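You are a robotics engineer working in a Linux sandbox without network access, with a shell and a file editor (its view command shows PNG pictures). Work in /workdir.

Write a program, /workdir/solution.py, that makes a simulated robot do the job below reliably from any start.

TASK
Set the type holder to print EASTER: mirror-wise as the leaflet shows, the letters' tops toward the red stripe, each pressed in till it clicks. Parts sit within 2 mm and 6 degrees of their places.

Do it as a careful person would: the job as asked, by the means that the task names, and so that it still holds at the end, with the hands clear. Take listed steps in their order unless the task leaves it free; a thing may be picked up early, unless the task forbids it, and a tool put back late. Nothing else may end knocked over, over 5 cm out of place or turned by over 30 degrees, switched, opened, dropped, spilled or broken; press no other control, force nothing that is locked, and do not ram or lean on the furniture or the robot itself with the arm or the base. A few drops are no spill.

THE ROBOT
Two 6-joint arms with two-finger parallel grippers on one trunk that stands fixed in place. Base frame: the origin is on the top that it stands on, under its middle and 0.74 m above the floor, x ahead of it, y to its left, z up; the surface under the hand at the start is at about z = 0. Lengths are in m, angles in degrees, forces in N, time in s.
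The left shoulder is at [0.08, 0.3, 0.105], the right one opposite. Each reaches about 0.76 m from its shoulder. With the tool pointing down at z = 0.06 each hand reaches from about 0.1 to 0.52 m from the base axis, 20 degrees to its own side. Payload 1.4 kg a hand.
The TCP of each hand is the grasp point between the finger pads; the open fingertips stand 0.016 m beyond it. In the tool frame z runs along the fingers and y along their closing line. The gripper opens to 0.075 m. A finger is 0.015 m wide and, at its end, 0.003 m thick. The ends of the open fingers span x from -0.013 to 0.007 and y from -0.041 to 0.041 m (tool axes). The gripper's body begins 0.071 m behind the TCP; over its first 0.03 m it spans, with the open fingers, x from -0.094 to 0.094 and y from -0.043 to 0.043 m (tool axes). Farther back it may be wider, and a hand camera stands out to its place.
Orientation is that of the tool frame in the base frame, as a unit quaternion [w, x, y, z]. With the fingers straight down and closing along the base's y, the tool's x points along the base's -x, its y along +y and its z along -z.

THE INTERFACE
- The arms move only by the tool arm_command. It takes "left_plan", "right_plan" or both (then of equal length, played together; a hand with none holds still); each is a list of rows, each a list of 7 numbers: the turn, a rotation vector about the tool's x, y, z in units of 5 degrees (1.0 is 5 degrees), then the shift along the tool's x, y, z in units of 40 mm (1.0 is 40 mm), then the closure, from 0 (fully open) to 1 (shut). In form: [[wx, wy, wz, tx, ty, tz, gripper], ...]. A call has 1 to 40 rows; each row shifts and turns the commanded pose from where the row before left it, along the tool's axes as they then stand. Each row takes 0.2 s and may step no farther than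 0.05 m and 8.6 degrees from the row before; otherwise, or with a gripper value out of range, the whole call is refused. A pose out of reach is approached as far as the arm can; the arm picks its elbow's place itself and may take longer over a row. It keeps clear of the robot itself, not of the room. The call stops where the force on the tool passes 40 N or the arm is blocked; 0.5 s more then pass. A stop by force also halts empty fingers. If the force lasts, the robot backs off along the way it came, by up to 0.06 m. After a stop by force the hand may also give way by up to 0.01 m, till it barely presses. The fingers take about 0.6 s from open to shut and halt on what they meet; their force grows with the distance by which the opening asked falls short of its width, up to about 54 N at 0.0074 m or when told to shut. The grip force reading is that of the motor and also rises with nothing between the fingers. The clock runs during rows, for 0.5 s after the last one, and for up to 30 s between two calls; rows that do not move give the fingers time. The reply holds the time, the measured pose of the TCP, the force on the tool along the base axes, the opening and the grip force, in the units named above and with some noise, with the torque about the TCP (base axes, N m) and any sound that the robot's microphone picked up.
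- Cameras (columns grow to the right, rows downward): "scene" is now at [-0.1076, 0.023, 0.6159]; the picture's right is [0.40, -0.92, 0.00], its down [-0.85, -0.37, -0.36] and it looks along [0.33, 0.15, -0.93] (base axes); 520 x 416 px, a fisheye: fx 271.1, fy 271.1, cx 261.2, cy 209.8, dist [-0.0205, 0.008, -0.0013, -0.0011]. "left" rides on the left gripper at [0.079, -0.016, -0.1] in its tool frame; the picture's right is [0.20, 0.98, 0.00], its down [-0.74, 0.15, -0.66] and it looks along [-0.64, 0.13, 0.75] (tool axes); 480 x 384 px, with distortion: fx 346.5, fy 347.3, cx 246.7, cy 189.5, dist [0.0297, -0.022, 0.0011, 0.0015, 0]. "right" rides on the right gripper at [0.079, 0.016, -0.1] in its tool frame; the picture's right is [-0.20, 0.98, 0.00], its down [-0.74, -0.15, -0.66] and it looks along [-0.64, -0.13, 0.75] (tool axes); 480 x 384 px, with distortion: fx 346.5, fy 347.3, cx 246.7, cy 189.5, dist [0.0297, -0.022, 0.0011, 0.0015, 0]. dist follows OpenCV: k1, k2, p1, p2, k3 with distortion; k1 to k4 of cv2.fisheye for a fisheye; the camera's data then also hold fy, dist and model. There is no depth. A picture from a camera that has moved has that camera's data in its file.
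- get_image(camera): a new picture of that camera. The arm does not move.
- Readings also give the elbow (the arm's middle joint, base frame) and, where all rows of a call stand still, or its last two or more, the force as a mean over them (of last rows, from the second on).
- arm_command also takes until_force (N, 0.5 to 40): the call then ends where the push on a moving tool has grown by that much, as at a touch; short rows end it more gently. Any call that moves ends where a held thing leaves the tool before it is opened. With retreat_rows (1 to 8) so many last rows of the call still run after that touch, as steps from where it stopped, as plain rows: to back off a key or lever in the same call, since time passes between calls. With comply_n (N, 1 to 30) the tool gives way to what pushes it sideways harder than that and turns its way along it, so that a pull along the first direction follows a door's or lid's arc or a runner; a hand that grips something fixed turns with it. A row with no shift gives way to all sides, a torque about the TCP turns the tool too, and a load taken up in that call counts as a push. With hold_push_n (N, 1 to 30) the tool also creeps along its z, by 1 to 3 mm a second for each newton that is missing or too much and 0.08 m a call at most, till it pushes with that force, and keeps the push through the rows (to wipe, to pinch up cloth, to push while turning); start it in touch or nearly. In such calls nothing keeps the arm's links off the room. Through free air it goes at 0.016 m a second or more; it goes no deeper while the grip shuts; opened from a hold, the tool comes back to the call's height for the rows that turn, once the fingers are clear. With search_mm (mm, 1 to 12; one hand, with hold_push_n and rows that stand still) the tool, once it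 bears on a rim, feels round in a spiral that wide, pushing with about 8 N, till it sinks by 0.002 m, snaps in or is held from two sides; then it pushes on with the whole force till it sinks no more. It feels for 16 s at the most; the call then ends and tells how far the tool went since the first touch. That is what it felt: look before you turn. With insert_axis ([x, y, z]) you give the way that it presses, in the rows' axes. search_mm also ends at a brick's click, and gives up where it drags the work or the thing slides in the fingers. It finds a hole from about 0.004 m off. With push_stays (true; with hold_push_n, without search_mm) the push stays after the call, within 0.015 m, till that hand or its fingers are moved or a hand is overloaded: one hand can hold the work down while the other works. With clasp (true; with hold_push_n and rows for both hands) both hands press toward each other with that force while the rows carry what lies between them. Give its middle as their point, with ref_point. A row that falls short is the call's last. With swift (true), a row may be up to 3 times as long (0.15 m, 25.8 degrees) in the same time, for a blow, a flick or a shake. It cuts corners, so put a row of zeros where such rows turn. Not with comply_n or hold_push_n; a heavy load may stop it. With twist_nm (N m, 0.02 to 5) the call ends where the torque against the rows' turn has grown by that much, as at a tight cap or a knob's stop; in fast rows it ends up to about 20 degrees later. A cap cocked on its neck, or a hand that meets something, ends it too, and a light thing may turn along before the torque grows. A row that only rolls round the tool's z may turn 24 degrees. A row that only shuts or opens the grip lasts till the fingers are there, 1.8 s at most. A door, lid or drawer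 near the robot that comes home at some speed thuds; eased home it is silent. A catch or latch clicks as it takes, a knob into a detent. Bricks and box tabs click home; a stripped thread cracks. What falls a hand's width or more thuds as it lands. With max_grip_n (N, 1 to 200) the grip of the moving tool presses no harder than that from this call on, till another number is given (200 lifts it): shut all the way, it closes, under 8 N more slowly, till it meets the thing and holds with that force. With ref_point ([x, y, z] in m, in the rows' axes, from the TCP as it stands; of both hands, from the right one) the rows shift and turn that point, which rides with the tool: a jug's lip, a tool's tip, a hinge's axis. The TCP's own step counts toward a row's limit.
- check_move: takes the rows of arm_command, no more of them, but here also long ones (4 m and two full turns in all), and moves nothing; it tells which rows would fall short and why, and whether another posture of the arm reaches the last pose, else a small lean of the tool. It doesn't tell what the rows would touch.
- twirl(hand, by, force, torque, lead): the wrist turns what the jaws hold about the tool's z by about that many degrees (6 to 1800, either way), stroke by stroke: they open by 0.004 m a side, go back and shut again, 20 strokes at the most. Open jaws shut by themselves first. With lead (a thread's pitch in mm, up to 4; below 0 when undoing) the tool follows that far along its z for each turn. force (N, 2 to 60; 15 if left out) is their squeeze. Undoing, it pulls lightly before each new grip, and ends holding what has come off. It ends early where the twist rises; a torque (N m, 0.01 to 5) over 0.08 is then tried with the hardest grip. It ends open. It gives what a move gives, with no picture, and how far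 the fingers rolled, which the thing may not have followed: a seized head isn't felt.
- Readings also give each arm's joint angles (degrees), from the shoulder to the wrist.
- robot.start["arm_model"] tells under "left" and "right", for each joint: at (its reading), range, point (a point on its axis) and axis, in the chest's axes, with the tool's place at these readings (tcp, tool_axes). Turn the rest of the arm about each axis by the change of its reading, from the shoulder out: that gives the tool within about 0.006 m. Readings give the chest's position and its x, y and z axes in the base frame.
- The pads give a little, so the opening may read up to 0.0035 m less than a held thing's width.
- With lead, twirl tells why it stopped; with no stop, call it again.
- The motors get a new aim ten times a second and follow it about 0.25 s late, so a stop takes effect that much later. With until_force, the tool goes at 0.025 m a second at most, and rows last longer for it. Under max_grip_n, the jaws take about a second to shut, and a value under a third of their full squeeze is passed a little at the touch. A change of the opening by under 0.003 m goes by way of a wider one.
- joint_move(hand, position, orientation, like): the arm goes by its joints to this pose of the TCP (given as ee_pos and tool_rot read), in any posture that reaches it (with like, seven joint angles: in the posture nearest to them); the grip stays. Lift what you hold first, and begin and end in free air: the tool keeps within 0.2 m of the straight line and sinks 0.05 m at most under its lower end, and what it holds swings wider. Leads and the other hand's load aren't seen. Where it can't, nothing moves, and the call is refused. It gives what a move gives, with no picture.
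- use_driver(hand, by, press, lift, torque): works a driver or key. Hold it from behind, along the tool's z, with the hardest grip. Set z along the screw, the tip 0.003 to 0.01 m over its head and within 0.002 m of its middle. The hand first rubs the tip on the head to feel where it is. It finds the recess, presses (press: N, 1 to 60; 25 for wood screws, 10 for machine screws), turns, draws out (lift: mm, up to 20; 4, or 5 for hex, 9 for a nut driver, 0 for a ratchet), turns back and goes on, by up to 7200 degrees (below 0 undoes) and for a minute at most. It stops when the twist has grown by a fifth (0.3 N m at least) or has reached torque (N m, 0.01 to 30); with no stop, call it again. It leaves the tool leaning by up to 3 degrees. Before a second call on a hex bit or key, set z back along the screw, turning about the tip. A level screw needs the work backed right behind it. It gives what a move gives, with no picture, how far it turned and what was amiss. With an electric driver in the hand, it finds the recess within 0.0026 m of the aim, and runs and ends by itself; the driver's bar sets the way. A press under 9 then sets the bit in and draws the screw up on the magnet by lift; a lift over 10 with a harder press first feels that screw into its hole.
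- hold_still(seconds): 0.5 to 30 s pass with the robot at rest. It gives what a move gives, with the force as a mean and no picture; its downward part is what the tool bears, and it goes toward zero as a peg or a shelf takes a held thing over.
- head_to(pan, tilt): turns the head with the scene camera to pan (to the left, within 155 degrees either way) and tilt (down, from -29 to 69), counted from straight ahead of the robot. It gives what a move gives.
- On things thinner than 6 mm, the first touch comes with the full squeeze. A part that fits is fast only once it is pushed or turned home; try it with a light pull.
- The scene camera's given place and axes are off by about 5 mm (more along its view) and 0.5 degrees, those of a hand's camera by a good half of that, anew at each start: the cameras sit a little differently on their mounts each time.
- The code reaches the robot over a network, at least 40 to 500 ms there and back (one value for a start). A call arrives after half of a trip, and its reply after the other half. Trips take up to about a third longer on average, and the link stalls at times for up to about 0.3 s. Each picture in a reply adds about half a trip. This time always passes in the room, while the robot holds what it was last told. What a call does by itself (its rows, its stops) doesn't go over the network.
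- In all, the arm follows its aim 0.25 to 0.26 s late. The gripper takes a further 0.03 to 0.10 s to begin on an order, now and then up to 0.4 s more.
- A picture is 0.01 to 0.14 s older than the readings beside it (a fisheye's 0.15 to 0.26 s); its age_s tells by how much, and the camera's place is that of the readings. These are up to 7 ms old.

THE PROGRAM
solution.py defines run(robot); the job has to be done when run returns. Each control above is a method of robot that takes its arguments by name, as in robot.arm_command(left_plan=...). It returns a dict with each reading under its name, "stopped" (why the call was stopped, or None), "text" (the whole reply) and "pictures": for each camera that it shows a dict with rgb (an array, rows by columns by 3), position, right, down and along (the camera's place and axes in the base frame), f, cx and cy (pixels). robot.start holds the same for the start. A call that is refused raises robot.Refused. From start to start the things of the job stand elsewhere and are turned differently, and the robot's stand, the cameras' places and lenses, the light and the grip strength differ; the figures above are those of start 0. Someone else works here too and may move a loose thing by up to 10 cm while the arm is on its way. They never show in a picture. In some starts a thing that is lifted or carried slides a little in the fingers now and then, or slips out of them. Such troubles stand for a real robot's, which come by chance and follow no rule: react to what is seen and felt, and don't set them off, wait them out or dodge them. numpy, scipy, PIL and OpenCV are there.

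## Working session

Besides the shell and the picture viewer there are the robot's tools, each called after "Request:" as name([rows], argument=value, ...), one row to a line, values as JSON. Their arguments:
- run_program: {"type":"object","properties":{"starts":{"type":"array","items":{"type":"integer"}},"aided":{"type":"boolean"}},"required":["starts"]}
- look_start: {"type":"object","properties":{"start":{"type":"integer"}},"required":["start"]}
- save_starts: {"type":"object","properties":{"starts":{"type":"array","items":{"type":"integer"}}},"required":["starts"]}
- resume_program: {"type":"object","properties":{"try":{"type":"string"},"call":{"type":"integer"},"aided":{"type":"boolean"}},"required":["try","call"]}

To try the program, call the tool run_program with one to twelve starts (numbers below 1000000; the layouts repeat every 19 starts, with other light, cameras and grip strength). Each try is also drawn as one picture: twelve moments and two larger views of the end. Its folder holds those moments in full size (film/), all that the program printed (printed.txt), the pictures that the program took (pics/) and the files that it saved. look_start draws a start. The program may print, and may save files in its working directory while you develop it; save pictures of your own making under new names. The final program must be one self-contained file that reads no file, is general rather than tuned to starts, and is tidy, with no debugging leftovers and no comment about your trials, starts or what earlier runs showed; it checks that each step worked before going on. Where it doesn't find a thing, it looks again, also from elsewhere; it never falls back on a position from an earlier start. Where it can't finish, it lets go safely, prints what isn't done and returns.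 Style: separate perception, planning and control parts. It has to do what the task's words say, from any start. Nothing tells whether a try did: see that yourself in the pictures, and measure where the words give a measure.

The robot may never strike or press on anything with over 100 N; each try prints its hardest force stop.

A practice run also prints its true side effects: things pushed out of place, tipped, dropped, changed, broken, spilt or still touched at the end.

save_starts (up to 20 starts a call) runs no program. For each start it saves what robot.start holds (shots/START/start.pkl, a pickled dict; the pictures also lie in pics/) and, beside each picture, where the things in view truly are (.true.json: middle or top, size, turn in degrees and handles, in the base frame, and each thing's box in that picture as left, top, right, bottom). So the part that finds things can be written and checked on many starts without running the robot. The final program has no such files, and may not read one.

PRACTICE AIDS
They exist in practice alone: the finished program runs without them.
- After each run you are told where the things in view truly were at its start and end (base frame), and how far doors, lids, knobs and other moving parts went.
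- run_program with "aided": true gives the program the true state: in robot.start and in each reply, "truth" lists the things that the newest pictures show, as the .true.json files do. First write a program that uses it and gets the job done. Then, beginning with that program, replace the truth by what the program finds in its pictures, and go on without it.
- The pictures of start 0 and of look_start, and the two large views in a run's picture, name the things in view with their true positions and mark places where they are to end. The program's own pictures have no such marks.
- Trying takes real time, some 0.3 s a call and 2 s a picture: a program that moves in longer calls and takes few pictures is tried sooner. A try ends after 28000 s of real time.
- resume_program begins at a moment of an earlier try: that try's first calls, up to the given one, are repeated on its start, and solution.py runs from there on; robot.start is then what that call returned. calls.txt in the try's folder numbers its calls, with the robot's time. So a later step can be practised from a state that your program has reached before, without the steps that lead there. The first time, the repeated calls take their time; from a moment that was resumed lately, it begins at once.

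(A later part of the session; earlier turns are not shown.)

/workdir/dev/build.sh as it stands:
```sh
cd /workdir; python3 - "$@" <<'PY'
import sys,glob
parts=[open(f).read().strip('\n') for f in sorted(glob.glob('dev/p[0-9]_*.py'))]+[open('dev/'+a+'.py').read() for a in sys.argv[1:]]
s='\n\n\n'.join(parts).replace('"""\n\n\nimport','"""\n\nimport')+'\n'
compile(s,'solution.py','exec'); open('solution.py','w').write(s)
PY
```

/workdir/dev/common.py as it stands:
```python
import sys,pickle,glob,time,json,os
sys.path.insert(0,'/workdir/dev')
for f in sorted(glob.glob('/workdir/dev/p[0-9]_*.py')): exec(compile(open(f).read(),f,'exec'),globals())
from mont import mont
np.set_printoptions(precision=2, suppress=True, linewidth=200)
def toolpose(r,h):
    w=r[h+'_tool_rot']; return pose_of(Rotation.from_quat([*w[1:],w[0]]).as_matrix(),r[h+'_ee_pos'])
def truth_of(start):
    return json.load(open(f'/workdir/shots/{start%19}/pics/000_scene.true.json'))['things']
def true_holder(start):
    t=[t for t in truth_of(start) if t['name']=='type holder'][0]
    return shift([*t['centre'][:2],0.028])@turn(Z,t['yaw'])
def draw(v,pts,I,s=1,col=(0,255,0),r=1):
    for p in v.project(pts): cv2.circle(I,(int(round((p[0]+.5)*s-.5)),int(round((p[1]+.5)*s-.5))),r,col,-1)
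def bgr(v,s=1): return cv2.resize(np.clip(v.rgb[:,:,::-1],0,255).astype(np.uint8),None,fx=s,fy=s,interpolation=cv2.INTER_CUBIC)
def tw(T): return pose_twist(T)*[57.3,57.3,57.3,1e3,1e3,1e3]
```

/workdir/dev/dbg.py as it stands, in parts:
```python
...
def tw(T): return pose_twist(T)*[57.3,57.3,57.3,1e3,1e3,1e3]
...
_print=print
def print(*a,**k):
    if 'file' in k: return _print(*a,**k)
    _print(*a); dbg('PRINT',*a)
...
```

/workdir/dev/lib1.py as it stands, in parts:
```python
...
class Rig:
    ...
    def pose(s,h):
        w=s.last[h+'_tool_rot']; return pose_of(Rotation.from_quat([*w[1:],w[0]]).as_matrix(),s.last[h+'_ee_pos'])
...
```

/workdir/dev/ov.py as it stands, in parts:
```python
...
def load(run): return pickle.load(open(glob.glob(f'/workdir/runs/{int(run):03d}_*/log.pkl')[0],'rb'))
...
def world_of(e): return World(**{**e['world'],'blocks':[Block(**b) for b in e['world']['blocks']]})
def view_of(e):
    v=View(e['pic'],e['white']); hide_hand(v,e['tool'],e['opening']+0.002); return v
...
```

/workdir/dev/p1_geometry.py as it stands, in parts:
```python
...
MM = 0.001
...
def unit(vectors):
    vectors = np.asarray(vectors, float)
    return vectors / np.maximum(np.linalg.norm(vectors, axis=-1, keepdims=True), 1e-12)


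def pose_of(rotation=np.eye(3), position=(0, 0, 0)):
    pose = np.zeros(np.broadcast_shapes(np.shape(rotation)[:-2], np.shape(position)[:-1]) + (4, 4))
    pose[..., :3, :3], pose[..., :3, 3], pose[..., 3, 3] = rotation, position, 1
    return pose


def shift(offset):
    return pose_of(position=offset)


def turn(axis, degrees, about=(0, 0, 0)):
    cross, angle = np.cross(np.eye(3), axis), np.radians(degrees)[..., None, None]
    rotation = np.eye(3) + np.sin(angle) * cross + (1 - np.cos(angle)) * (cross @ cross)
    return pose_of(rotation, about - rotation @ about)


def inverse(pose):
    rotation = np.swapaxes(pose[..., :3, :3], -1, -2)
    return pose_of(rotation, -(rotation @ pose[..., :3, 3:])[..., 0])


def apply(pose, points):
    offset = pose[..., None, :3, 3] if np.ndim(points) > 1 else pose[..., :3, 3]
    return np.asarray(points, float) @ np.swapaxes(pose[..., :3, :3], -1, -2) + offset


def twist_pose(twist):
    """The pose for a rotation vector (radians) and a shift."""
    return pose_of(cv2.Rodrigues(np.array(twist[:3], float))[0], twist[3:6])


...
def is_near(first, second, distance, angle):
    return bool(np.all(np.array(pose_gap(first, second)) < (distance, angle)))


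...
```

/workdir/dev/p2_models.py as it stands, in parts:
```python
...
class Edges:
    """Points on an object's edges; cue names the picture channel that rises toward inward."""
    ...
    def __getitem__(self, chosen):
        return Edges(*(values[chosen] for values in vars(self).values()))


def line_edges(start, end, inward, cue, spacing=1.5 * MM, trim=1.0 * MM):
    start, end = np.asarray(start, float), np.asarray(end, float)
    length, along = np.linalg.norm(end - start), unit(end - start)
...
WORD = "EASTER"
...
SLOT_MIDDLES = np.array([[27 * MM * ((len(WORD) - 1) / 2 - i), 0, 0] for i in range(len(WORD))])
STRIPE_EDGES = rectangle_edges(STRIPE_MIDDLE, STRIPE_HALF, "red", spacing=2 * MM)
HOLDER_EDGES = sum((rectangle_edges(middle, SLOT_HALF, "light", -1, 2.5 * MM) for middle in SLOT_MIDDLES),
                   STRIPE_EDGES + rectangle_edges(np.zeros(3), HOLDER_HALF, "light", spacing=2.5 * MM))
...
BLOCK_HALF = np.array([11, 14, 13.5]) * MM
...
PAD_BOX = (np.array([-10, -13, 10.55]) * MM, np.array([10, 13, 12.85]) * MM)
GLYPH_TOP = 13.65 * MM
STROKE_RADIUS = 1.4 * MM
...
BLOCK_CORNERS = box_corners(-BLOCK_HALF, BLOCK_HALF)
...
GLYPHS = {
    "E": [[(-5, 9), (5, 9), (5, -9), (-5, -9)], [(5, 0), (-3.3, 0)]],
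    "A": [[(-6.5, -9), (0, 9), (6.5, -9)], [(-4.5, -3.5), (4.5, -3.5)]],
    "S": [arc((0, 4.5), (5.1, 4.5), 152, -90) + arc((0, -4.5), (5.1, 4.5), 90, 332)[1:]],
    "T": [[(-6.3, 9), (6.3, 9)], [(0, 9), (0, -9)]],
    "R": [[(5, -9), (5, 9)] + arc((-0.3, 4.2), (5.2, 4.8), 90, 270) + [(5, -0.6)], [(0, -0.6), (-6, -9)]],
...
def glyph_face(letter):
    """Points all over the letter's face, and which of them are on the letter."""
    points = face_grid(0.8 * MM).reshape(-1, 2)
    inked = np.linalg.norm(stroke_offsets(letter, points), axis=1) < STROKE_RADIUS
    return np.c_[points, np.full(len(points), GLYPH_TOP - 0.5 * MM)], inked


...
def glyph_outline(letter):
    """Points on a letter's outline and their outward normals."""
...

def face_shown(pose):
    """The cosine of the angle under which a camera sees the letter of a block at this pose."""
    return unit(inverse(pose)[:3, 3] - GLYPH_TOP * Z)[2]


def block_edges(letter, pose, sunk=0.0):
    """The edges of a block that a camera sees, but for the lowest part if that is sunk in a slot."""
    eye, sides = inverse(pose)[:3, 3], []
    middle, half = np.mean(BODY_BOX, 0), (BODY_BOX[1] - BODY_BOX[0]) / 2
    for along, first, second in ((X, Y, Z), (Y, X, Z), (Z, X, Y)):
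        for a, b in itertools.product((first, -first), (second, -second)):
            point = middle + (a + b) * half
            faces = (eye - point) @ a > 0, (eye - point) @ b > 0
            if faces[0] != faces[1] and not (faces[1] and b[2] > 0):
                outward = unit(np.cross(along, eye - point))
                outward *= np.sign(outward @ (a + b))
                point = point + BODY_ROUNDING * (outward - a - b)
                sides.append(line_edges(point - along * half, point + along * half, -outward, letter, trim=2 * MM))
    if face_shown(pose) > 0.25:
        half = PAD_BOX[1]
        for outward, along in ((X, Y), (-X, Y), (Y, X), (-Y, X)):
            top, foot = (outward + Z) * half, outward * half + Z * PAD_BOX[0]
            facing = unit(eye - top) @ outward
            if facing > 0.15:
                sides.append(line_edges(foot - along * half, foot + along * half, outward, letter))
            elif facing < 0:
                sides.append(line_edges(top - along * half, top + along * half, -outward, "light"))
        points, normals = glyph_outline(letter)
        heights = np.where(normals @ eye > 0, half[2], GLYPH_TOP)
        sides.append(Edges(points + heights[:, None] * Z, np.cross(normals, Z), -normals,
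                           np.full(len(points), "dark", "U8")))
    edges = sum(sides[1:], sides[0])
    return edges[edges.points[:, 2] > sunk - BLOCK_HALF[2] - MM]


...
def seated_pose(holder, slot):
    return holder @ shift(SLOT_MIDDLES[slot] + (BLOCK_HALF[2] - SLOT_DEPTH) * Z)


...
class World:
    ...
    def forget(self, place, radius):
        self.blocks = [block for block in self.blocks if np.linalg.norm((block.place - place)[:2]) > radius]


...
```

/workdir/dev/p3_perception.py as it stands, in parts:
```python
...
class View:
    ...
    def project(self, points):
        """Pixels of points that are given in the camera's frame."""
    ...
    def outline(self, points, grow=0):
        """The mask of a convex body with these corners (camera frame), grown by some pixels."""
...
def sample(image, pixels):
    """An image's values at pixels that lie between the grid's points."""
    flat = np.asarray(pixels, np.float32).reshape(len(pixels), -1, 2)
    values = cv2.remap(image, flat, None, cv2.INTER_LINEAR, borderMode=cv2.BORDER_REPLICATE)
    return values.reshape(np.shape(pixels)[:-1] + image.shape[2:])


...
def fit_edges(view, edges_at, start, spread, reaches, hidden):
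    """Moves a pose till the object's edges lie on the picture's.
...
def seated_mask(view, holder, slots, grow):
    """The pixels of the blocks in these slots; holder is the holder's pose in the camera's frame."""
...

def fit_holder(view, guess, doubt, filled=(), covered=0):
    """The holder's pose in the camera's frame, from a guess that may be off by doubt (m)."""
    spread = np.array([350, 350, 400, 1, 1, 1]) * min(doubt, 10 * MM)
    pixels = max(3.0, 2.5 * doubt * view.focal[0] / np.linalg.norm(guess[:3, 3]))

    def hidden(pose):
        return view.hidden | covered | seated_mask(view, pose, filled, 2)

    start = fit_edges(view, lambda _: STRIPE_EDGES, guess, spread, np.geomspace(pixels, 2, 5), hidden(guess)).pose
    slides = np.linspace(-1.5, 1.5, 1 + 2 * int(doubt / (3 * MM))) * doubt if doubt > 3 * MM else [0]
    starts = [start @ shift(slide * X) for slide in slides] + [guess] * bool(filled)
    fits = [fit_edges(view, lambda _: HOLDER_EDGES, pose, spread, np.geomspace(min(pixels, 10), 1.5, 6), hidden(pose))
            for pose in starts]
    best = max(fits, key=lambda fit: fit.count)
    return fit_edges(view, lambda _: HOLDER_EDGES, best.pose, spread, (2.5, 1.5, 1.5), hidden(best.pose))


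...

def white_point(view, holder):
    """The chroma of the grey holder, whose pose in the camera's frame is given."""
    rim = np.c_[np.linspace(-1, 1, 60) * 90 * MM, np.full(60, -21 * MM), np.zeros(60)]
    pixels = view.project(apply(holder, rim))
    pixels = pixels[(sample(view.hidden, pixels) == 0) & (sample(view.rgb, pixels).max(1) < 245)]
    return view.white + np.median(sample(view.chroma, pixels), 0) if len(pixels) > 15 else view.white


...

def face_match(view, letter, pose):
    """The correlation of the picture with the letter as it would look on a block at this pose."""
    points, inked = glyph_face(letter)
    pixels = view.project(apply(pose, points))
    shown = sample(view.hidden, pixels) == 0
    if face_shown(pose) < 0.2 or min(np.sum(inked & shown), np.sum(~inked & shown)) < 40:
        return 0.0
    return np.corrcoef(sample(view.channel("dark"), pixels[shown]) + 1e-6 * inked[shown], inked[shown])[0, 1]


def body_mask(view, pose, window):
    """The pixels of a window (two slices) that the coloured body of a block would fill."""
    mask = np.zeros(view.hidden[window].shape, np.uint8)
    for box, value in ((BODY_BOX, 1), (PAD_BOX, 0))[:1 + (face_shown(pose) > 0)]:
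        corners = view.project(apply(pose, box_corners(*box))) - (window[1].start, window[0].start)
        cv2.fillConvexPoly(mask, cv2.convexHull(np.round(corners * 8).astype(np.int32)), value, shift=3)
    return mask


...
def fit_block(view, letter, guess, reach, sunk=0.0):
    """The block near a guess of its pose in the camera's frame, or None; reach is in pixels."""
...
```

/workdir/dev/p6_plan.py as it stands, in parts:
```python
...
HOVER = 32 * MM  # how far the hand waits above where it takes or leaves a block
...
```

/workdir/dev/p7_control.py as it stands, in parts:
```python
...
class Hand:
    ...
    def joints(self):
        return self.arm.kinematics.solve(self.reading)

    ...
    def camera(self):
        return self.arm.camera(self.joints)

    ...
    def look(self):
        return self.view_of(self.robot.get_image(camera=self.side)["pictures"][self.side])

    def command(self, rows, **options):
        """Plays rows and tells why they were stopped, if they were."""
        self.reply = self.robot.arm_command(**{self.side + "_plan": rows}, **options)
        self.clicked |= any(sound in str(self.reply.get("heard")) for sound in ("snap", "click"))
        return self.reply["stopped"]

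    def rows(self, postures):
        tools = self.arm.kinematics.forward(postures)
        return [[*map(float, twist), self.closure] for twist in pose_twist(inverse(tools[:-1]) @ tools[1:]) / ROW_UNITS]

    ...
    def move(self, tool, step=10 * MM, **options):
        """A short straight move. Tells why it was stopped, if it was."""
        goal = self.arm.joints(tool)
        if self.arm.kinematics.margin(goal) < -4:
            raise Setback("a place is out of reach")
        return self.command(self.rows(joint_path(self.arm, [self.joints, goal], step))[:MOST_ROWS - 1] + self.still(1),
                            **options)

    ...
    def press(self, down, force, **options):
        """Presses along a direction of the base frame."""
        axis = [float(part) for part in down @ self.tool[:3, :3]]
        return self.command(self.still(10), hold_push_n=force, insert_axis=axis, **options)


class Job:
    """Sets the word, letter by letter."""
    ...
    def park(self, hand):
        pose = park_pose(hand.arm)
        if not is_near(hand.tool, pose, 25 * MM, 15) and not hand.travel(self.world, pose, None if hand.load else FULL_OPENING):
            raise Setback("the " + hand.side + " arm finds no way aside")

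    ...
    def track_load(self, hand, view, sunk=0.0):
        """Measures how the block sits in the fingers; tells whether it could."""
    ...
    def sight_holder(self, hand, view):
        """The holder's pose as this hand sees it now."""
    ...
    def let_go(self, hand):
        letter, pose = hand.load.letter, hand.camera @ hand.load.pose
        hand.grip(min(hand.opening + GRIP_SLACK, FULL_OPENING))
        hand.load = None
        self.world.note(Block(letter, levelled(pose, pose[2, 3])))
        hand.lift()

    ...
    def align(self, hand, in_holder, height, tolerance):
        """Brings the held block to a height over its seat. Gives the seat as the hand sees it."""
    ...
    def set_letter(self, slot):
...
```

```bash
cd /workdir; python3 - <<'E'
import re
p='dev/p3_perception.py'; s=open(p).read()
old=s[s.index("def face_match"):s.index("def body_mask")]
new='''def face_match(view, letter, pose):
    """The correlation of the picture with the letter as it would look on a block at this pose."""
    points, inked = glyph_face(letter)
    pixels = view.project(apply(pose, points))
    shown = sample(view.hidden, pixels) == 0
    if face_shown(pose) < 0.2 or min(np.sum(inked & shown), np.sum(~inked & shown)) < 40:
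        return 0.0
    values = np.c_[-np.log(sample(view.smooth, pixels[shown]).mean(1) + 12), inked[shown]]
    x, y = (points[shown, :2] / BLOCK_HALF[:2]).T
    shading = np.c_[np.ones(len(x)), x, y, x * x, x * y, y * y]
    seen, expected = unit((values - shading @ np.linalg.lstsq(shading, values, rcond=None)[0]).T)
    return seen @ expected


'''
s=s.replace(old,new); open(p,'w').write(s)
E
cat > dev/t16.py <<'E'
from ov import *
st,log=load(9)
for e in log:
    if e['side'] in('left','right') and e['load']:
        v=view_of(e); l=e['load']['letter']; b=fit_block(v,l,e['load']['pose'],8); P=b.pose if b else e['load']['pose']
        o=[face_match(v,k,P@turn(Z,a)) for k in GLYPHS for a in (0,180) if (k,a)!=(l,0) and not (l=='S' and k=='S')]
        if e['n']%3==0: print(e['n'],l,b and '%.2f'%b.quality,'%.2f flip %.2f other %.2f'%(face_match(v,l,P),face_match(v,l,P@turn(Z,180)),max(o)),tw(inverse(e['tool'])@P)[3:])
E
cd dev; python3 t16.py
```

```text
33 E 1.06 0.74 flip 0.56 other 0.56 [-0.52 -0.18 14.81]
36 E 1.19 0.82 flip 0.57 other 0.57 [-0.31 -0.05 14.6 ]
51 E 1.17 0.81 flip 0.53 other 0.53 [ 1.31 -0.23 14.78]
54 E 1.14 0.75 flip 0.55 other 0.55 [ 1.25 -0.27 14.72]
60 E 1.17 0.78 flip 0.57 other 0.57 [ 1.29 -0.28 14.65]
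66 E 1.14 0.77 flip 0.57 other 0.57 [ 1.29 -0.23 14.67]
72 E 1.17 0.78 flip 0.57 other 0.57 [ 1.24 -0.26 14.7 ]
78 E 1.09 0.78 flip 0.57 other 0.57 [ 1.3  -0.31 14.61]
84 E 1.28 0.85 flip 0.53 other 0.53 [ 1.92 -0.24 13.94]
87 E 1.11 0.76 flip 0.56 other 0.56 [ 1.39 -0.19 14.5 ]
96 E 1.11 0.75 flip 0.56 other 0.56 [ 1.33 -0.23 14.57]
114 E 1.17 0.78 flip 0.57 other 0.57 [ 1.35 -0.22 14.56]
132 A 1.13 0.85 flip -0.06 other 0.32 [ 2.35  0.15 14.68]
138 A 1.10 0.80 flip -0.09 other 0.34 [-1.87 -0.28 18.09]
144 A 1.15 0.85 flip -0.08 other 0.37 [-3.05 -0.57 19.55]
171 S 1.21 0.87 flip 0.87 other 0.49 [ 1.44 -0.3  16.16]
219 T 1.12 0.83 flip 0.48 other 0.48 [-3.46 -0.8  19.95]
225 T 1.08 0.82 flip 0.48 other 0.48 [-4.93 -0.98 20.55]
240 T 1.12 0.83 flip 0.50 other 0.50 [-2.71 -0.79 19.32]
246 T 0.99 0.83 flip 0.50 other 0.50 [-1.6  -0.72 18.91]
261 T 1.15 0.83 flip 0.48 other 0.48 [-4.27 -0.92 20.11]
267 T 1.08 0.83 flip 0.47 other 0.47 [-6.46 -1.07 21.31]
342 E 1.22 0.82 flip 0.40 other 0.52 [ 0.87 -0.11 11.83]
345 E 1.22 0.82 flip 0.43 other 0.44 [ 0.58 -0.34 11.95]
366 E 1.21 0.81 flip 0.39 other 0.52 [ 0.83 -0.17 11.94]
369 E 1.20 0.82 flip 0.43 other 0.44 [ 0.31 -0.35 12.38]
381 E 1.19 0.80 flip 0.45 other 0.45 [-0.58 -0.4  12.39]
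387 E 1.21 0.81 flip 0.39 other 0.52 [ 0.72 -0.25 12.08]
393 E 1.06 0.81 flip 0.44 other 0.44 [-0.22 -0.33 12.59]
399 E 1.19 0.81 flip 0.47 other 0.47 [-0.87 -0.37 12.12]
420 R 1.27 0.83 flip 0.26 other 0.70 [-2.23  0.23 15.51]
423 R 1.13 0.79 flip 0.27 other 0.68 [-1.41 -0.11 14.61]
```

```bash
cd /workdir; python3 - <<'E'
p='dev/p2_models.py'; s=open(p).read()
old=s[s.index("        points, normals = glyph_outline(letter)\n        heights"):s.index("    edges = sum(sides[1:], sides[0])\n    return edges[edges.points[:, 2] > sunk")]
s=s.replace(old,"        sides.append(glyph_edges(letter, eye))\n")
s=s.replace('''def face_shown(pose):''','''def glyph_edges(letter, eye):
    """The outline of the raised letter as it is seen from a point in the block's frame."""
    points, normals = glyph_outline(letter)
    heights = np.where(normals @ eye > 0, PAD_BOX[1][2], GLYPH_TOP)
    return Edges(points + heights[:, None] * Z, np.cross(normals, Z), -normals, np.full(len(points), "dark", "U8"))


def face_shown(pose):''')
s=s.replace('''        return Edges(*(values[chosen] for values in vars(self).values()))
''','''        return Edges(*(values[chosen] for values in vars(self).values()))

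    def shifted(self, offset):
        return Edges(self.points + offset, self.along, self.inward, self.cue)
''')
open(p,'w').write(s)
p='dev/p3_perception.py'; s=open(p).read()
old=s[s.index("def fit_holder"):s.index("def white_point")]
new='''def holder_edges(view, filled, holder):
    """The holder's edges that the seated blocks leave in sight and, from close up, their letters."""
    pixels = view.project(apply(holder, HOLDER_EDGES.points))
    edges = HOLDER_EDGES[sample(seated_mask(view, holder, filled, 2), pixels) == 0]
    for slot in filled:
        middle = seated_pose(np.eye(4), slot)[:3, 3]
        eye = inverse(holder)[:3, 3] - middle
        if STROKE_RADIUS * view.focal[0] / np.linalg.norm(eye) > 1.5:
            edges += glyph_edges(WORD[slot], eye)[::3].shifted(middle)
    return edges


def fit_holder(view, guess, doubt, filled=(), covered=0):
    """The holder's pose in the camera's frame, from a guess that may be off by doubt (m)."""
    spread = np.array([350, 350, 400, 1, 1, 1]) * min(doubt, 10 * MM)
    pixels = max(3.0, 2.5 * doubt * view.focal[0] / np.linalg.norm(guess[:3, 3]))
    edges_at, hidden = functools.partial(holder_edges, view, filled), view.hidden | covered
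    start = fit_edges(view, lambda _: STRIPE_EDGES, guess, spread, np.geomspace(pixels, 2, 5),
                      hidden | seated_mask(view, guess, filled, 2)).pose
    slides = np.linspace(-1.5, 1.5, 1 + 2 * int(doubt / (3 * MM))) * doubt if doubt > 3 * MM else [0]
    starts = [start @ shift(slide * X) for slide in slides] + [guess] * bool(filled)
    fits = [fit_edges(view, edges_at, pose, spread, np.geomspace(min(pixels, 10), 1.5, 6), hidden) for pose in starts]
    best = max(fits, key=lambda fit: fit.count)
    return fit_edges(view, edges_at, best.pose, spread, (2.5, 1.5, 1.5), hidden)


def is_off_by_a_slot(view, fit, filled, covered):
    """Whether the picture suits the holder better one slot along, as all slots look alike."""
    pitch = SLOT_MIDDLES[0] - SLOT_MIDDLES[1]
    rivals = [fit_edges(view, functools.partial(holder_edges, view, filled), fit.pose @ shift(way * pitch),
                        np.repeat([0.3, 0.5 * MM], 3), (1.5,), view.hidden | covered) for way in (1, -1)]
    return any(rival.count > fit.count + 8 and rival.support > fit.support for rival in rivals)


'''
s=s.replace(old,new); open(p,'w').write(s)
E
cat > dev/t17.py <<'E'
from ov import *
st,log=load(9)
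for e in log:
    if e['side'] in('left','right') and e['load'] and e['n']>130:
        v=view_of(e); w=world_of(e); P=e['load']['pose']
        if np.linalg.norm((e['camera']@P-w.holder)[:2,3])>0.09 or (e['camera']@P)[2,3]>0.075: continue
        t=time.time(); f=fit_holder(v,inverse(e['camera'])@w.holder,0.006,w.filled,v.outline(apply(P,BLOCK_CORNERS),4))
        print(e['n'],e['side'],len(w.filled),'%.2f %d'%(f.support,f.count),tw(e['camera']@f.pose),'%.2f'%(time.time()-t))
E
cd dev; python3 t17.py
```

```text
136 right 1 0.93 275 [ -0.05  -0.47 -89.84 265.63 -15.13  27.84] 0.17
138 right 1 0.80 238 [ -0.17  -0.51 -89.97 264.65 -14.76  27.89] 0.15
140 right 1 0.81 236 [ -0.19  -0.64 -89.89 264.24 -15.66  28.42] 0.14
142 right 1 0.80 231 [ -0.22  -0.5  -90.01 265.06 -16.21  29.  ] 0.13
144 right 1 0.89 281 [ -0.13  -0.35 -90.04 265.62 -15.98  28.34] 0.13
146 right 1 0.88 259 [ -0.14  -0.15 -89.82 264.45 -14.54  27.51] 0.13
169 right 2 0.75 186 [  0.07  -0.55 -89.63 264.31 -14.42  27.99] 0.14
171 right 2 0.70 171 [ -0.19  -0.24 -90.04 264.59 -14.98  28.29] 0.13
173 right 2 0.74 182 [  0.01  -0.34 -89.84 265.06 -15.54  28.04] 0.14
175 right 2 0.81 204 [  0.04  -0.3  -89.8  264.67 -15.17  28.17] 0.14
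215 right 3 0.78 140 [ -0.02  -0.44 -89.73 264.51 -14.63  28.82] 0.30
217 right 3 0.74 148 [ -0.16  -0.18 -89.77 264.64 -14.87  28.44] 0.13
219 right 3 0.74 162 [ -0.21  -0.48 -89.71 263.56 -15.44  29.33] 0.12
221 right 3 0.74 163 [ -0.29  -0.51 -89.76 263.78 -15.99  29.4 ] 0.12
223 right 3 0.73 161 [ -0.4   -0.31 -89.7  264.28 -16.17  29.32] 0.12
225 right 3 0.73 160 [ -0.2    0.11 -89.74 263.96 -14.77  28.23] 0.12
227 right 3 0.74 157 [ -0.09   0.06 -89.75 263.92 -14.09  27.58] 0.11
236 right 3 0.76 139 [ -0.11  -0.47 -89.83 264.69 -15.16  28.68] 0.11
238 right 3 0.76 157 [ -0.01  -0.23 -89.78 264.53 -14.96  28.23] 0.12
240 right 3 0.66 143 [ -0.16  -0.59 -89.73 263.82 -16.14  29.81] 0.12
242 right 3 0.74 164 [ -0.22  -0.36 -89.81 264.79 -16.57  29.39] 0.12
244 right 3 0.73 161 [ -0.26  -0.41 -89.91 265.07 -16.71  29.71] 0.11
246 right 3 0.67 145 [ -0.43   0.62 -89.75 264.98 -15.25  26.92] 0.11
248 right 3 0.74 154 [ -0.04  -0.09 -89.86 264.53 -15.17  27.82] 0.12
257 right 3 0.76 140 [ -0.05  -0.35 -89.83 264.67 -15.33  28.61] 0.11
259 right 3 0.75 150 [  0.02  -0.3  -89.59 263.94 -14.92  28.35] 0.12
261 right 3 0.72 160 [ -0.25  -0.45 -89.76 263.67 -15.89  29.08] 0.12
263 right 3 0.70 154 [ -0.18  -0.54 -89.77 264.15 -16.53  29.81] 0.12
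265 right 3 0.71 155 [ -0.14  -0.2  -89.82 265.32 -16.13  29.06] 0.12
267 right 3 0.73 158 [ -0.03  -0.4  -89.96 265.9  -15.93  27.73] 0.12
329 right 4 0.71 103 [ -0.46  -0.88 -89.69 265.4  -15.71  28.52] 0.13
337 right 4 0.52 76 [  0.05   0.35 -89.84 264.9   -7.36  27.46] 0.11
345 right 4 0.53 83 [  0.87   0.45 -89.76 265.37 -27.26  28.48] 0.11
353 right 4 0.47 76 [  0.25   0.39 -89.83 264.84  -7.26  27.41] 0.11
361 right 4 0.62 89 [  0.45  -0.01 -89.68 264.62 -14.76  28.56] 0.11
369 right 4 0.59 95 [  1.35   0.97 -89.93 264.79  -7.46  28.26] 0.11
377 right 4 0.57 81 [  0.47   0.22 -89.78 264.82 -15.2   28.76] 0.11
379 right 4 0.71 103 [  0.09  -0.34 -89.66 263.8  -14.98  28.63] 0.12
381 right 4 0.68 102 [ -0.14  -0.35 -89.52 263.45 -15.88  29.48] 0.11
391 right 4 0.58 83 [  0.52   0.24 -89.73 264.23 -14.95  28.85] 0.11
393 right 4 0.74 114 [  0.03  -0.16 -89.64 264.07 -15.16  29.  ] 0.11
395 right 4 0.75 111 [  0.05  -0.61 -89.56 264.38 -16.61  29.98] 0.11
397 right 4 0.73 110 [ -0.29  -0.32 -89.87 264.91 -17.3   29.74] 0.11
399 right 4 0.67 103 [ -0.32  -0.49 -89.89 264.79 -17.67  29.86] 0.11
423 left 5 0.82 209 [  1.11  -0.04 -90.2  263.56 -13.31  25.39] 0.13
425 left 5 0.86 235 [  1.04   0.   -90.33 262.99 -13.73  25.71] 0.13
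427 left 5 0.81 235 [  0.97  -0.02 -90.32 262.83 -13.86  25.35] 0.14
```

```bash
cd /workdir; cat > dev/e7.py <<'E'
def out(*a):
    with open('exp.txt','a') as f: _print(*a,file=f)
def exp_insert(self,hand,slot,seat):
    in_holder=inverse(self.world.holder)@seat
    def measure():
        v=hand.look(); s=self.sight_holder(hand,v)@in_holder
        return s,tw(inverse(s)@hand.camera@hand.load.pose)
    trials=[(w,f,o) for o in ((1.5,1.5,0),(-2,1,1.5),(1,-2.5,-1.5),(-1.5,-1.5,0)) for w,f in ((4,6),(8,6),(12,6),(8,3))]
    seat=self.align(hand,in_holder,HOVER,3)
    for w,f,(dx,dy,dyaw) in trials:
        self.track_load(hand,hand.look())
        off=shift([dx*MM,dy*MM,self.RIM_HEIGHT+2*MM])@turn(Z,dyaw)
        for _ in range(3):
            hand.move(seat@off@inverse(hand.load_in_tool)); seat,m=measure()
            if np.abs(m[3:5]-(dx,dy)).max()<0.8: break
        t=hand.reply['time_s']; H=self.world.holder; hand.clicked=False
        r=hand.press(-seat[:3,2],f,search_mm=w); txt=hand.reply['text']
        F=hand.reply[hand.side+'_contact_force']; dt=hand.reply['time_s']-t
        went=[l.split(':')[1] for l in txt.split('\n') if 'first touch' in l]
        seat,m2=measure()
        out(w,f,m,'->',m2,'%.0fs'%dt,'F',F,went,(r or '')[32:70],hand.clicked,tw(inverse(H)@self.world.holder)[2:5])
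        if r: out('     ',r[70:]) if w==8 and f==6 else None
        if hand.clicked: raise SystemExit
        hand.move(seat@shift((HOVER+6*MM)*Z)@inverse(hand.load_in_tool))
        hand.move(seat@shift(HOVER*Z)@inverse(hand.load_in_tool))
    raise SystemExit
Job.insert=exp_insert
def exp_run(self):
    try: self.set_letter(2)
    except SystemExit: pass
Job.run=exp_run
E
sh dev/build.sh dbg e7
```

```text
(no output)
```

Request:
run_program(starts=[0])

```text
start 0: the program ran to its end; ended at 183 s after 88 calls; force stops 0; side effects: ls type is still touched; picture: runs/010_start0/film.png
truly, at the start (base frame, m): letter e block middle [0.199, 0.233, 0.02], turned -18.0 degrees; letter a block middle [0.19, 0.088, 0.02], turned -138.0 degrees; letter s block middle [0.185, -0.109, 0.02], turned -142.0 degrees; letter t block middle [0.376, -0.135, 0.02], turned 75.0 degrees; letter e block middle [0.084, 0.041, 0.014], turned -96.0 degrees; letter r block middle [0.29, 0.152, 0.02], turned -53.0 degrees; letter y block middle [0.34, -0.235, 0.02], turned -90.0 degrees; letter p block middle [0.245, -0.17, 0.02], turned -90.0 degrees; letter stamp leaflet middle [0.557, 0.078, 0.133], turned -93.0 degrees; glue bottle middle [0.63, -0.5, 0.088], turned -110.0 degrees; project board middle [0.29, -0.02, 0.003], turned -90.0 degrees; type holder middle [0.265, -0.02, 0.017], turned -90.0 degrees; masking tape middle [0.52, -0.58, 0.013], turned 110.0 degrees; egg-shaped soap middle [0.22, 0.64, 0.009], turned -170.0 degrees
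truly, at the end (base frame, m): letter e block middle [0.199, 0.233, 0.02], turned -18.0 degrees; letter a block middle [0.19, 0.088, 0.02], turned -138.0 degrees; letter s block middle [0.264, -0.034, 0.034], turned 88.0 degrees; letter t block middle [0.376, -0.135, 0.02], turned 75.0 degrees; letter e block middle [0.084, 0.041, 0.014], turned -96.0 degrees; letter r block middle [0.29, 0.152, 0.02], turned -52.0 degrees; type holder middle [0.264, -0.02, 0.017], turned -91.0 degrees; project board middle [0.29, -0.02, 0.003], turned -90.0 degrees; letter p block middle [0.245, -0.17, 0.02], turned -90.0 degrees; letter y block middle [0.34, -0.235, 0.02], turned -90.0 degrees; letter stamp leaflet middle [0.557, 0.078, 0.133], turned -93.0 degrees; masking tape middle [0.52, -0.58, 0.013], turned 110.0 degrees; glue bottle middle [0.63, -0.5, 0.088], turned -110.0 degrees
```

```bash
cd /workdir; cat runs/010_start0/exp.txt; tail -22 runs/010_start0/dbg.txt | cut -c1-250
```

```text
4 6 [ 0.1 -0.2 -0.1  1.4  1.9 16.5] -> [2.5 0.5 0.7 2.2 2.6 8.7] 18s F [-0.1, 1.4, 4.7] [' [-0.0003, -0.0006, -0.0004]']  False [-0.1  1.1 -1.2]
8 6 [-0.1 -0.3  0.1  2.3  0.9 15.3] -> [ 2.6 -2.   0.4  2.9  0.7  8.6] 18s F [0.8, -2.0, 6.7] [' [-0.0014, 0.0, -0.0006]']  False [-0.2  1.  -1.9]
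12 6 [ 0.1  0.2  0.1  0.8  2.1 13.8] -> [3.8 0.4 0.7 1.6 2.6 8.3] 18s F [-0.1, 1.8, 6.4] [' [-0.0011, -0.0006, -0.0008]']  False [-0.5  2.5 -3.4]
8 3 [-0.1 -0.   0.1  2.   0.4 13.7] -> [ 0.4 -2.2 -0.1  0.4  0.3  0.8] 15s F [-0.3, 0.4, -0.8] [' [-0.001, 0.003, -0.0082]'] t sank and bears again, or is held fro True [-0.1  0.2  0.3]
    #68 139s l 3  (263,-28,75 y-90 p2) F [0.1, -1.5, -0.5] gap 27.0 
   #69 follow S ('1.23', True) [ 0.3 -0.   0.4 -0.   0.1  0. ]
    #70 140s l 3  (265,-31,66 y-91 p1) F [1.1, -0.5, 1.0] gap 27.0 
   #71 holder 0.86 198 True
    #72 142s l 2  (266,-30,64 y-91 p1) F [-0.3, 0.6, -1.4] gap 27.0 
   #73 holder 0.87 202 True
    #74 143s l 2  (268,-28,62 y-91 p2) F [-0.3, 0.5, -0.1] gap 27.0 
   #75 holder 0.83 197 True
    #76 161s l 10 {'hold_push_n': 6, 'search_mm': 12} (264,-31,56 y-91 p2) F [-0.1, 1.8, 6.4] gap 27.0  the left tool went since the first touch: [-0.0011, -0.0006, -0.0008]
   #77 holder 0.90 210 True
    #78 163s l 5  (253,-34,68 y-91 p1) F [-1.0, 2.3, -1.7] gap 27.0 
    #79 164s l 3  (262,-31,75 y-91 p2) F [-0.1, 0.3, -0.1] gap 27.0 
   #80 follow S ('1.23', True) [-0.5 -0.  -0.3  0.1 -0.1 -0.1]
    #81 166s l 3  (265,-31,64 y-91 p1) F [0.1, -1.8, 0.5] gap 27.0 
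   #82 holder 0.89 207 True
    #83 167s l 2  (264,-30,62 y-91 p2) F [0.4, -1.1, -0.7] gap 27.0 
   #84 holder 0.88 207 True
    #85 168s l 2  (265,-30,63 y-91 p2) F [-0.3, 0.0, -0.4] gap 27.0 
   #86 holder 0.90 210 True
    #87 183s l 10 {'hold_push_n': 3, 'search_mm': 8} (265,-28,50 y-91 p-1) F [-0.3, 0.4, -0.8] gap 27.0 stopped in row 10 (left hand): it sank and bears again, or is held from two sides; the commanded pose is now t the left tool went since the first 
   #88 holder 0.92 219 True
cpu 11.204363749
```

```bash
cd /workdir; cat > dev/e8.py <<'E'
def out(*a):
    with open('exp.txt','a') as f: _print(*a,file=f)
RNG=np.random.default_rng(int(time.time())%1000)
def follow(hand,tools,counts,down,force):
    js=hand.arm.joints(np.array(tools)); path=[js[0]]
    for a,b,n in zip(js,js[1:],counts): path+=list(np.linspace(a,b,n+1)[1:])
    axis=unit(hand.rows(hand.arm.joints(np.array([tools[0],shift(10*MM*down)@tools[0]])))[0][3:6])
    return hand.command(hand.rows(np.array(path)),**(dict(hold_push_n=force,insert_axis=[float(a) for a in axis]) if force else {}))
def exp_insert(self,hand,slot,seat):
    in_holder=inverse(self.world.holder)@seat
    flip=pose_of(in_holder[:3,:3]); in_holder=in_holder@inverse(flip)
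    def measure():
        v=hand.look(); s=self.sight_holder(hand,v)@in_holder
        return s,tw(inverse(s)@hand.camera@hand.load.pose@inverse(flip))
    for trial in range(4):
        a,b,f,L=[(4,6,2,9),(4,6,1,9),(3,3,1,9),(7,7,1,7)][(trial+slot)%4]
        sy=RNG.choice([-1,1]); C=BLOCK_HALF*[1,sy,-1]
        err=np.r_[RNG.uniform(-1.5,1.5,3),RNG.uniform(-1.5,1.5,2)]
        E=shift([err[3]*MM,err[4]*MM,0])@twist_pose(np.r_[np.radians(err[:3]),0,0,0])
        self.track_load(hand,hand.look()); seat,m=measure()
        def tool(dx,dy,dz,share=1): return seat@E@shift(np.array([dx,sy*dy,dz])*MM)@turn(Y,share*a,C)@turn(X,-sy*share*b,C)@flip@inverse(hand.load_in_tool)
        for _ in range(3):
            hand.move(tool(-2.5,-2.5,12)); seat,m=measure()
            if is_near(hand.tool,tool(-2.5,-2.5,12),1.5*MM,2): break
        def corner(): 
            P=inverse(seat)@hand.camera@hand.load.pose@inverse(flip); return (apply(P,C)-C)*[1e3,sy*1e3,1e3]
        c=[corner()]; H=self.world.holder; hand.clicked=False; down=-seat[:3,2]
        chain=[tool(-2.5,-2.5,8),tool(-2.5,-2.5,8),tool(L-2.5,-2.5,8),tool(2,L-2.5,8),tool(0,0,8,0)]
        ms=[]; Fs=[]
        for k,n in enumerate((6,10,10,12)):
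            follow(hand,chain[k:k+2],[n],down,f); seat,m2=measure(); c.append(corner()); ms.append(m2[:3]*[-sy,1,1]); Fs.append(hand.reply[hand.side+'_contact_force'][2])
            if hand.clicked: break
        out(hand.side[0],slot,(a,b,f,L),'C',*c,'rot',ms[0],ms[-2] if len(ms)>1 else '',ms[-1],'z %.1f'%m2[5],Fs,hand.clicked)
        if hand.clicked: break
        if trial==3 or (trial>=2 and m2[5]<4 and 0):
            break
        follow(hand,[chain[-1],shift(-14*MM*down)@chain[-1],shift(-34*MM*down)@chain[-1]],[6,4],down,0)
        hand.move(tool(0,0,HOVER/MM,0))
    for force in (8,12,18):
        if not hand.clicked: follow(hand,[chain[-1]]*2,[8],down,force); out('   press',force,hand.clicked,measure()[1])
    if not hand.clicked: raise SystemExit
    follow(hand,[chain[-1],shift(-5*MM*down)@chain[-1]],[4],down,0); out('   unload',hand.reply[hand.side+'_contact_force'],measure()[1])
    self.let_go(hand); self.world.forget(seat[:3, 3], 15 * MM); self.world.filled.add(slot)
Job.insert=exp_insert
def exp_run(self):
    try:
        for slot in range(6): self.set_letter(slot)
        self.park(self.hand)
    except SystemExit: pass
Job.run=exp_run
E
sh dev/build.sh dbg e8
```

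```text
(no output)
```

Request:
run_program(starts=[4])

```text
start 4: the program ran to its end; ended at 674 s after 422 calls; force stops 0; side effects: none; picture: runs/011_start4/film.png
truly, at the start (base frame, m): letter e block middle [0.38, -0.159, 0.02], turned -91.0 degrees; letter a block middle [0.251, -0.229, 0.02], turned 50.0 degrees; letter s block middle [0.387, 0.224, 0.014], turned -75.0 degrees; letter t block middle [0.453, -0.145, 0.02], turned -9.0 degrees; letter e block middle [0.384, -0.078, 0.02], turned 110.0 degrees; letter r block middle [0.35, 0.138, 0.02], turned -115.0 degrees; letter y block middle [0.39, -0.285, 0.02], turned -90.0 degrees; letter p block middle [0.295, -0.22, 0.02], turned -90.0 degrees; letter stamp leaflet middle [0.595, -0.143, 0.133], turned -89.0 degrees; project board middle [0.34, -0.07, 0.003], turned -90.0 degrees; type holder middle [0.315, -0.07, 0.017], turned -90.0 degrees; egg-shaped soap middle [0.27, 0.59, 0.009], turned -170.0 degrees; glue bottle middle [0.68, -0.55, 0.088], turned -110.0 degrees; masking tape middle [0.57, -0.63, 0.013], turned 110.0 degrees
truly, at the end (base frame, m): letter e block middle [0.312, -0.137, 0.034], turned -90.0 degrees; letter a block middle [0.313, -0.11, 0.034], turned -91.0 degrees; letter s block middle [0.313, -0.083, 0.034], turned 90.0 degrees; letter t block middle [0.313, -0.056, 0.034], turned -92.0 degrees; letter e block middle [0.314, -0.029, 0.034], turned -91.0 degrees; letter r block middle [0.314, -0.002, 0.034], turned -90.0 degrees; letter y block middle [0.39, -0.285, 0.02], turned -90.0 degrees; letter p block middle [0.295, -0.22, 0.02], turned -90.0 degrees; masking tape middle [0.57, -0.63, 0.013], turned 110.0 degrees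; type holder middle [0.313, -0.069, 0.017], turned -91.0 degrees; project board middle [0.34, -0.07, 0.003], turned -90.0 degrees
```

```bash
cd /workdir; cat runs/011_start4/exp.txt | sed 's/  */ /g; s/\[ /[/g'; cat runs/011_start4/printed.txt
```

```text
r 0 (4, 6, 2, 9) C [-2. -2.8 11.4] [-2.7 -3.7 7.4] [-0.2 -4.3 6.5] [-0.2 -3.9 6.1] [0. -3.5 8.5] rot [5.8 4.8 0.5] [7.3 5.5 0.4] [1.5 1.2 0.7] z 9.0 [3.7, 3.4, 0.2, 3.3] False
r 0 (4, 6, 1, 9) C [-2. -3.7 11.8] [-2.1 -3.4 7.8] [-0. -3.5 6.2] [-0.1 -2.8 5.5] [0.1 -1.8 8.7] rot [6.1 5.2 0.4] [7.7 5.7 0.1] [0.6 1.8 -0.3] z 9.1 [1.8, 2.0, 1.0, 1.7] False
r 0 (3, 3, 1, 9) C [-3.5 -1. 13.4] [-4.1 -0.1 8.7] [0.1 0.6 8.4] [-0.5 0.2 1.5] [-0.2 0.3 1.6] rot [1.7 2.9 1. ] [2.9 3.1 0.9] [-0.8 0.5 0.5] z 1.5 [0.1, 0.0, 0.9, 2.4] True
 unload [-2.9, -2.1, -2.7] [1. 0.4 0.8 0.1 0.1 1.5]
r 1 (4, 6, 1, 9) C [-1.5 -2.1 10.8] [-3. -2.9 8.1] [-0.1 -2.9 6.2] [-0.5 -2.2 5.3] [-0.1 -1.7 8.6] rot [5.7 4.3 -1.8] [7.5 4.7 -1.6] [1.1 0.3 -1.4] z 9.0 [-0.5, 1.4, 0.9, 3.6] False
r 1 (3, 3, 1, 9) C [-1.8 -3.2 11.5] [-1.5 -3.5 7.6] [0.5 -4.2 7.2] [0.3 -3.2 6.6] [0.3 -2.7 8. ] rot [4. 4.7 0.2] [5.9 5.8 0.4] [2.4 2.4 0.4] z 9.0 [0.9, 2.9, 1.2, 3.5] False
r 1 (7, 7, 1, 7) C [-0.8 -2.9 12. ] [-1.4 -2.1 7.3] [0.3 -2.5 5.9] [0.3 -1.8 5.5] [0.1 0. 1.3] rot [6.1 6.6 0. ] [6.9 7.2 0. ] [-0.4 0.5 -0.3] z 1.3 [-0.4, 1.6, 2.5, 2.0] True
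 unload [-0.9, -1.5, -1.9] [0.5 0.5 -0.1 0.2 -0. 1.4]
r 2 (3, 3, 1, 9) C [-1.4 -2.3 11. ] [-2. -1.5 8.7] [0.1 -1.8 7.5] [-0.5 0. 4. ] [-0. 0.1 1.3] rot [3.2 2.9 1.1] [4.4 3.3 1.1] [1. 0.6 0.8] z 1.7 [1.8, 1.6, 0.0, 1.1] True
 unload [-1.5, -1.3, -1.6] [-0.8 0.5 1. 0.4 0.2 1.7]
r 3 (7, 7, 1, 7) C [-3.7 -1.5 14.7] [-4.6 -2.4 10.6] [-2.9 -1.9 5.7] [-0.7 -0.3 4.7] [-0.1 -0.1 1.1] rot [7.9 7.1 -1.5] [8.3 7.2 -1.8] [0.9 0.2 -1. ] z 1.4 [-0.3, 1.3, -0.5, 0.7] True
 unload [-1.9, -2.8, 0.9] [0.9 0.2 -1. 0.2 0.1 1.4]
r 4 (4, 6, 2, 9) C [-2.4 -1.2 13.4] [-3.4 -1.4 7.5] [-2.7 -1.5 6.9] [-2.2 -0.8 6.5] [0.1 -0.4 1.2] rot [6.4 3.9 -1.3] [8.3 4.7 -1.3] [1.4 0.2 -0.8] z 1.6 [2.9, 3.2, 2.9, 3.3] True
 unload [-1.6, -2.3, -1.9] [1.5 0.2 -0.7 0.3 0.2 1.5]
r 5 (4, 6, 1, 9) C [-2.8 -2.1 10.1] [-2.6 -2.4 7.2] [0.5 -4. 5.5] [0.4 -2.7 4.6] [0.6 -1.5 7.7] rot [7.6 5.1 -0.8] [8.6 5.5 -0.8] [1.8 1.2 -1.1] z 8.4 [1.6, 0.8, 1.9, 2.4] False
r 5 (3, 3, 1, 9) C [-2.2 -2.4 11.7] [-3.7 -2.9 8.3] [-2.2 -2.8 7.9] [-1.4 -1.8 7.5] [0.4 -0.6 6.2] rot [2.5 3.3 1.1] [4.1 3.8 1.2] [0.9 -0.1 1. ] z 6.4 [1.4, 1.1, 1.8, 0.4] False
r 5 (7, 7, 1, 7) C [-3. -0.7 12. ] [-2.8 -0.7 7.1] [-0.1 -0.9 5.8] [-0.1 -0. 3.3] [0.2 0.5 1.5] rot [5.6 6.1 1.2] [6.3 6.9 0.7] [-1.5 0.3 0.3] z 1.2 [0.8, 1.1, 2.7, 1.8] True
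 unload [-1.2, -2.4, -1.2] [1.8 0.3 0.3 0.3 0.1 1.2]
```

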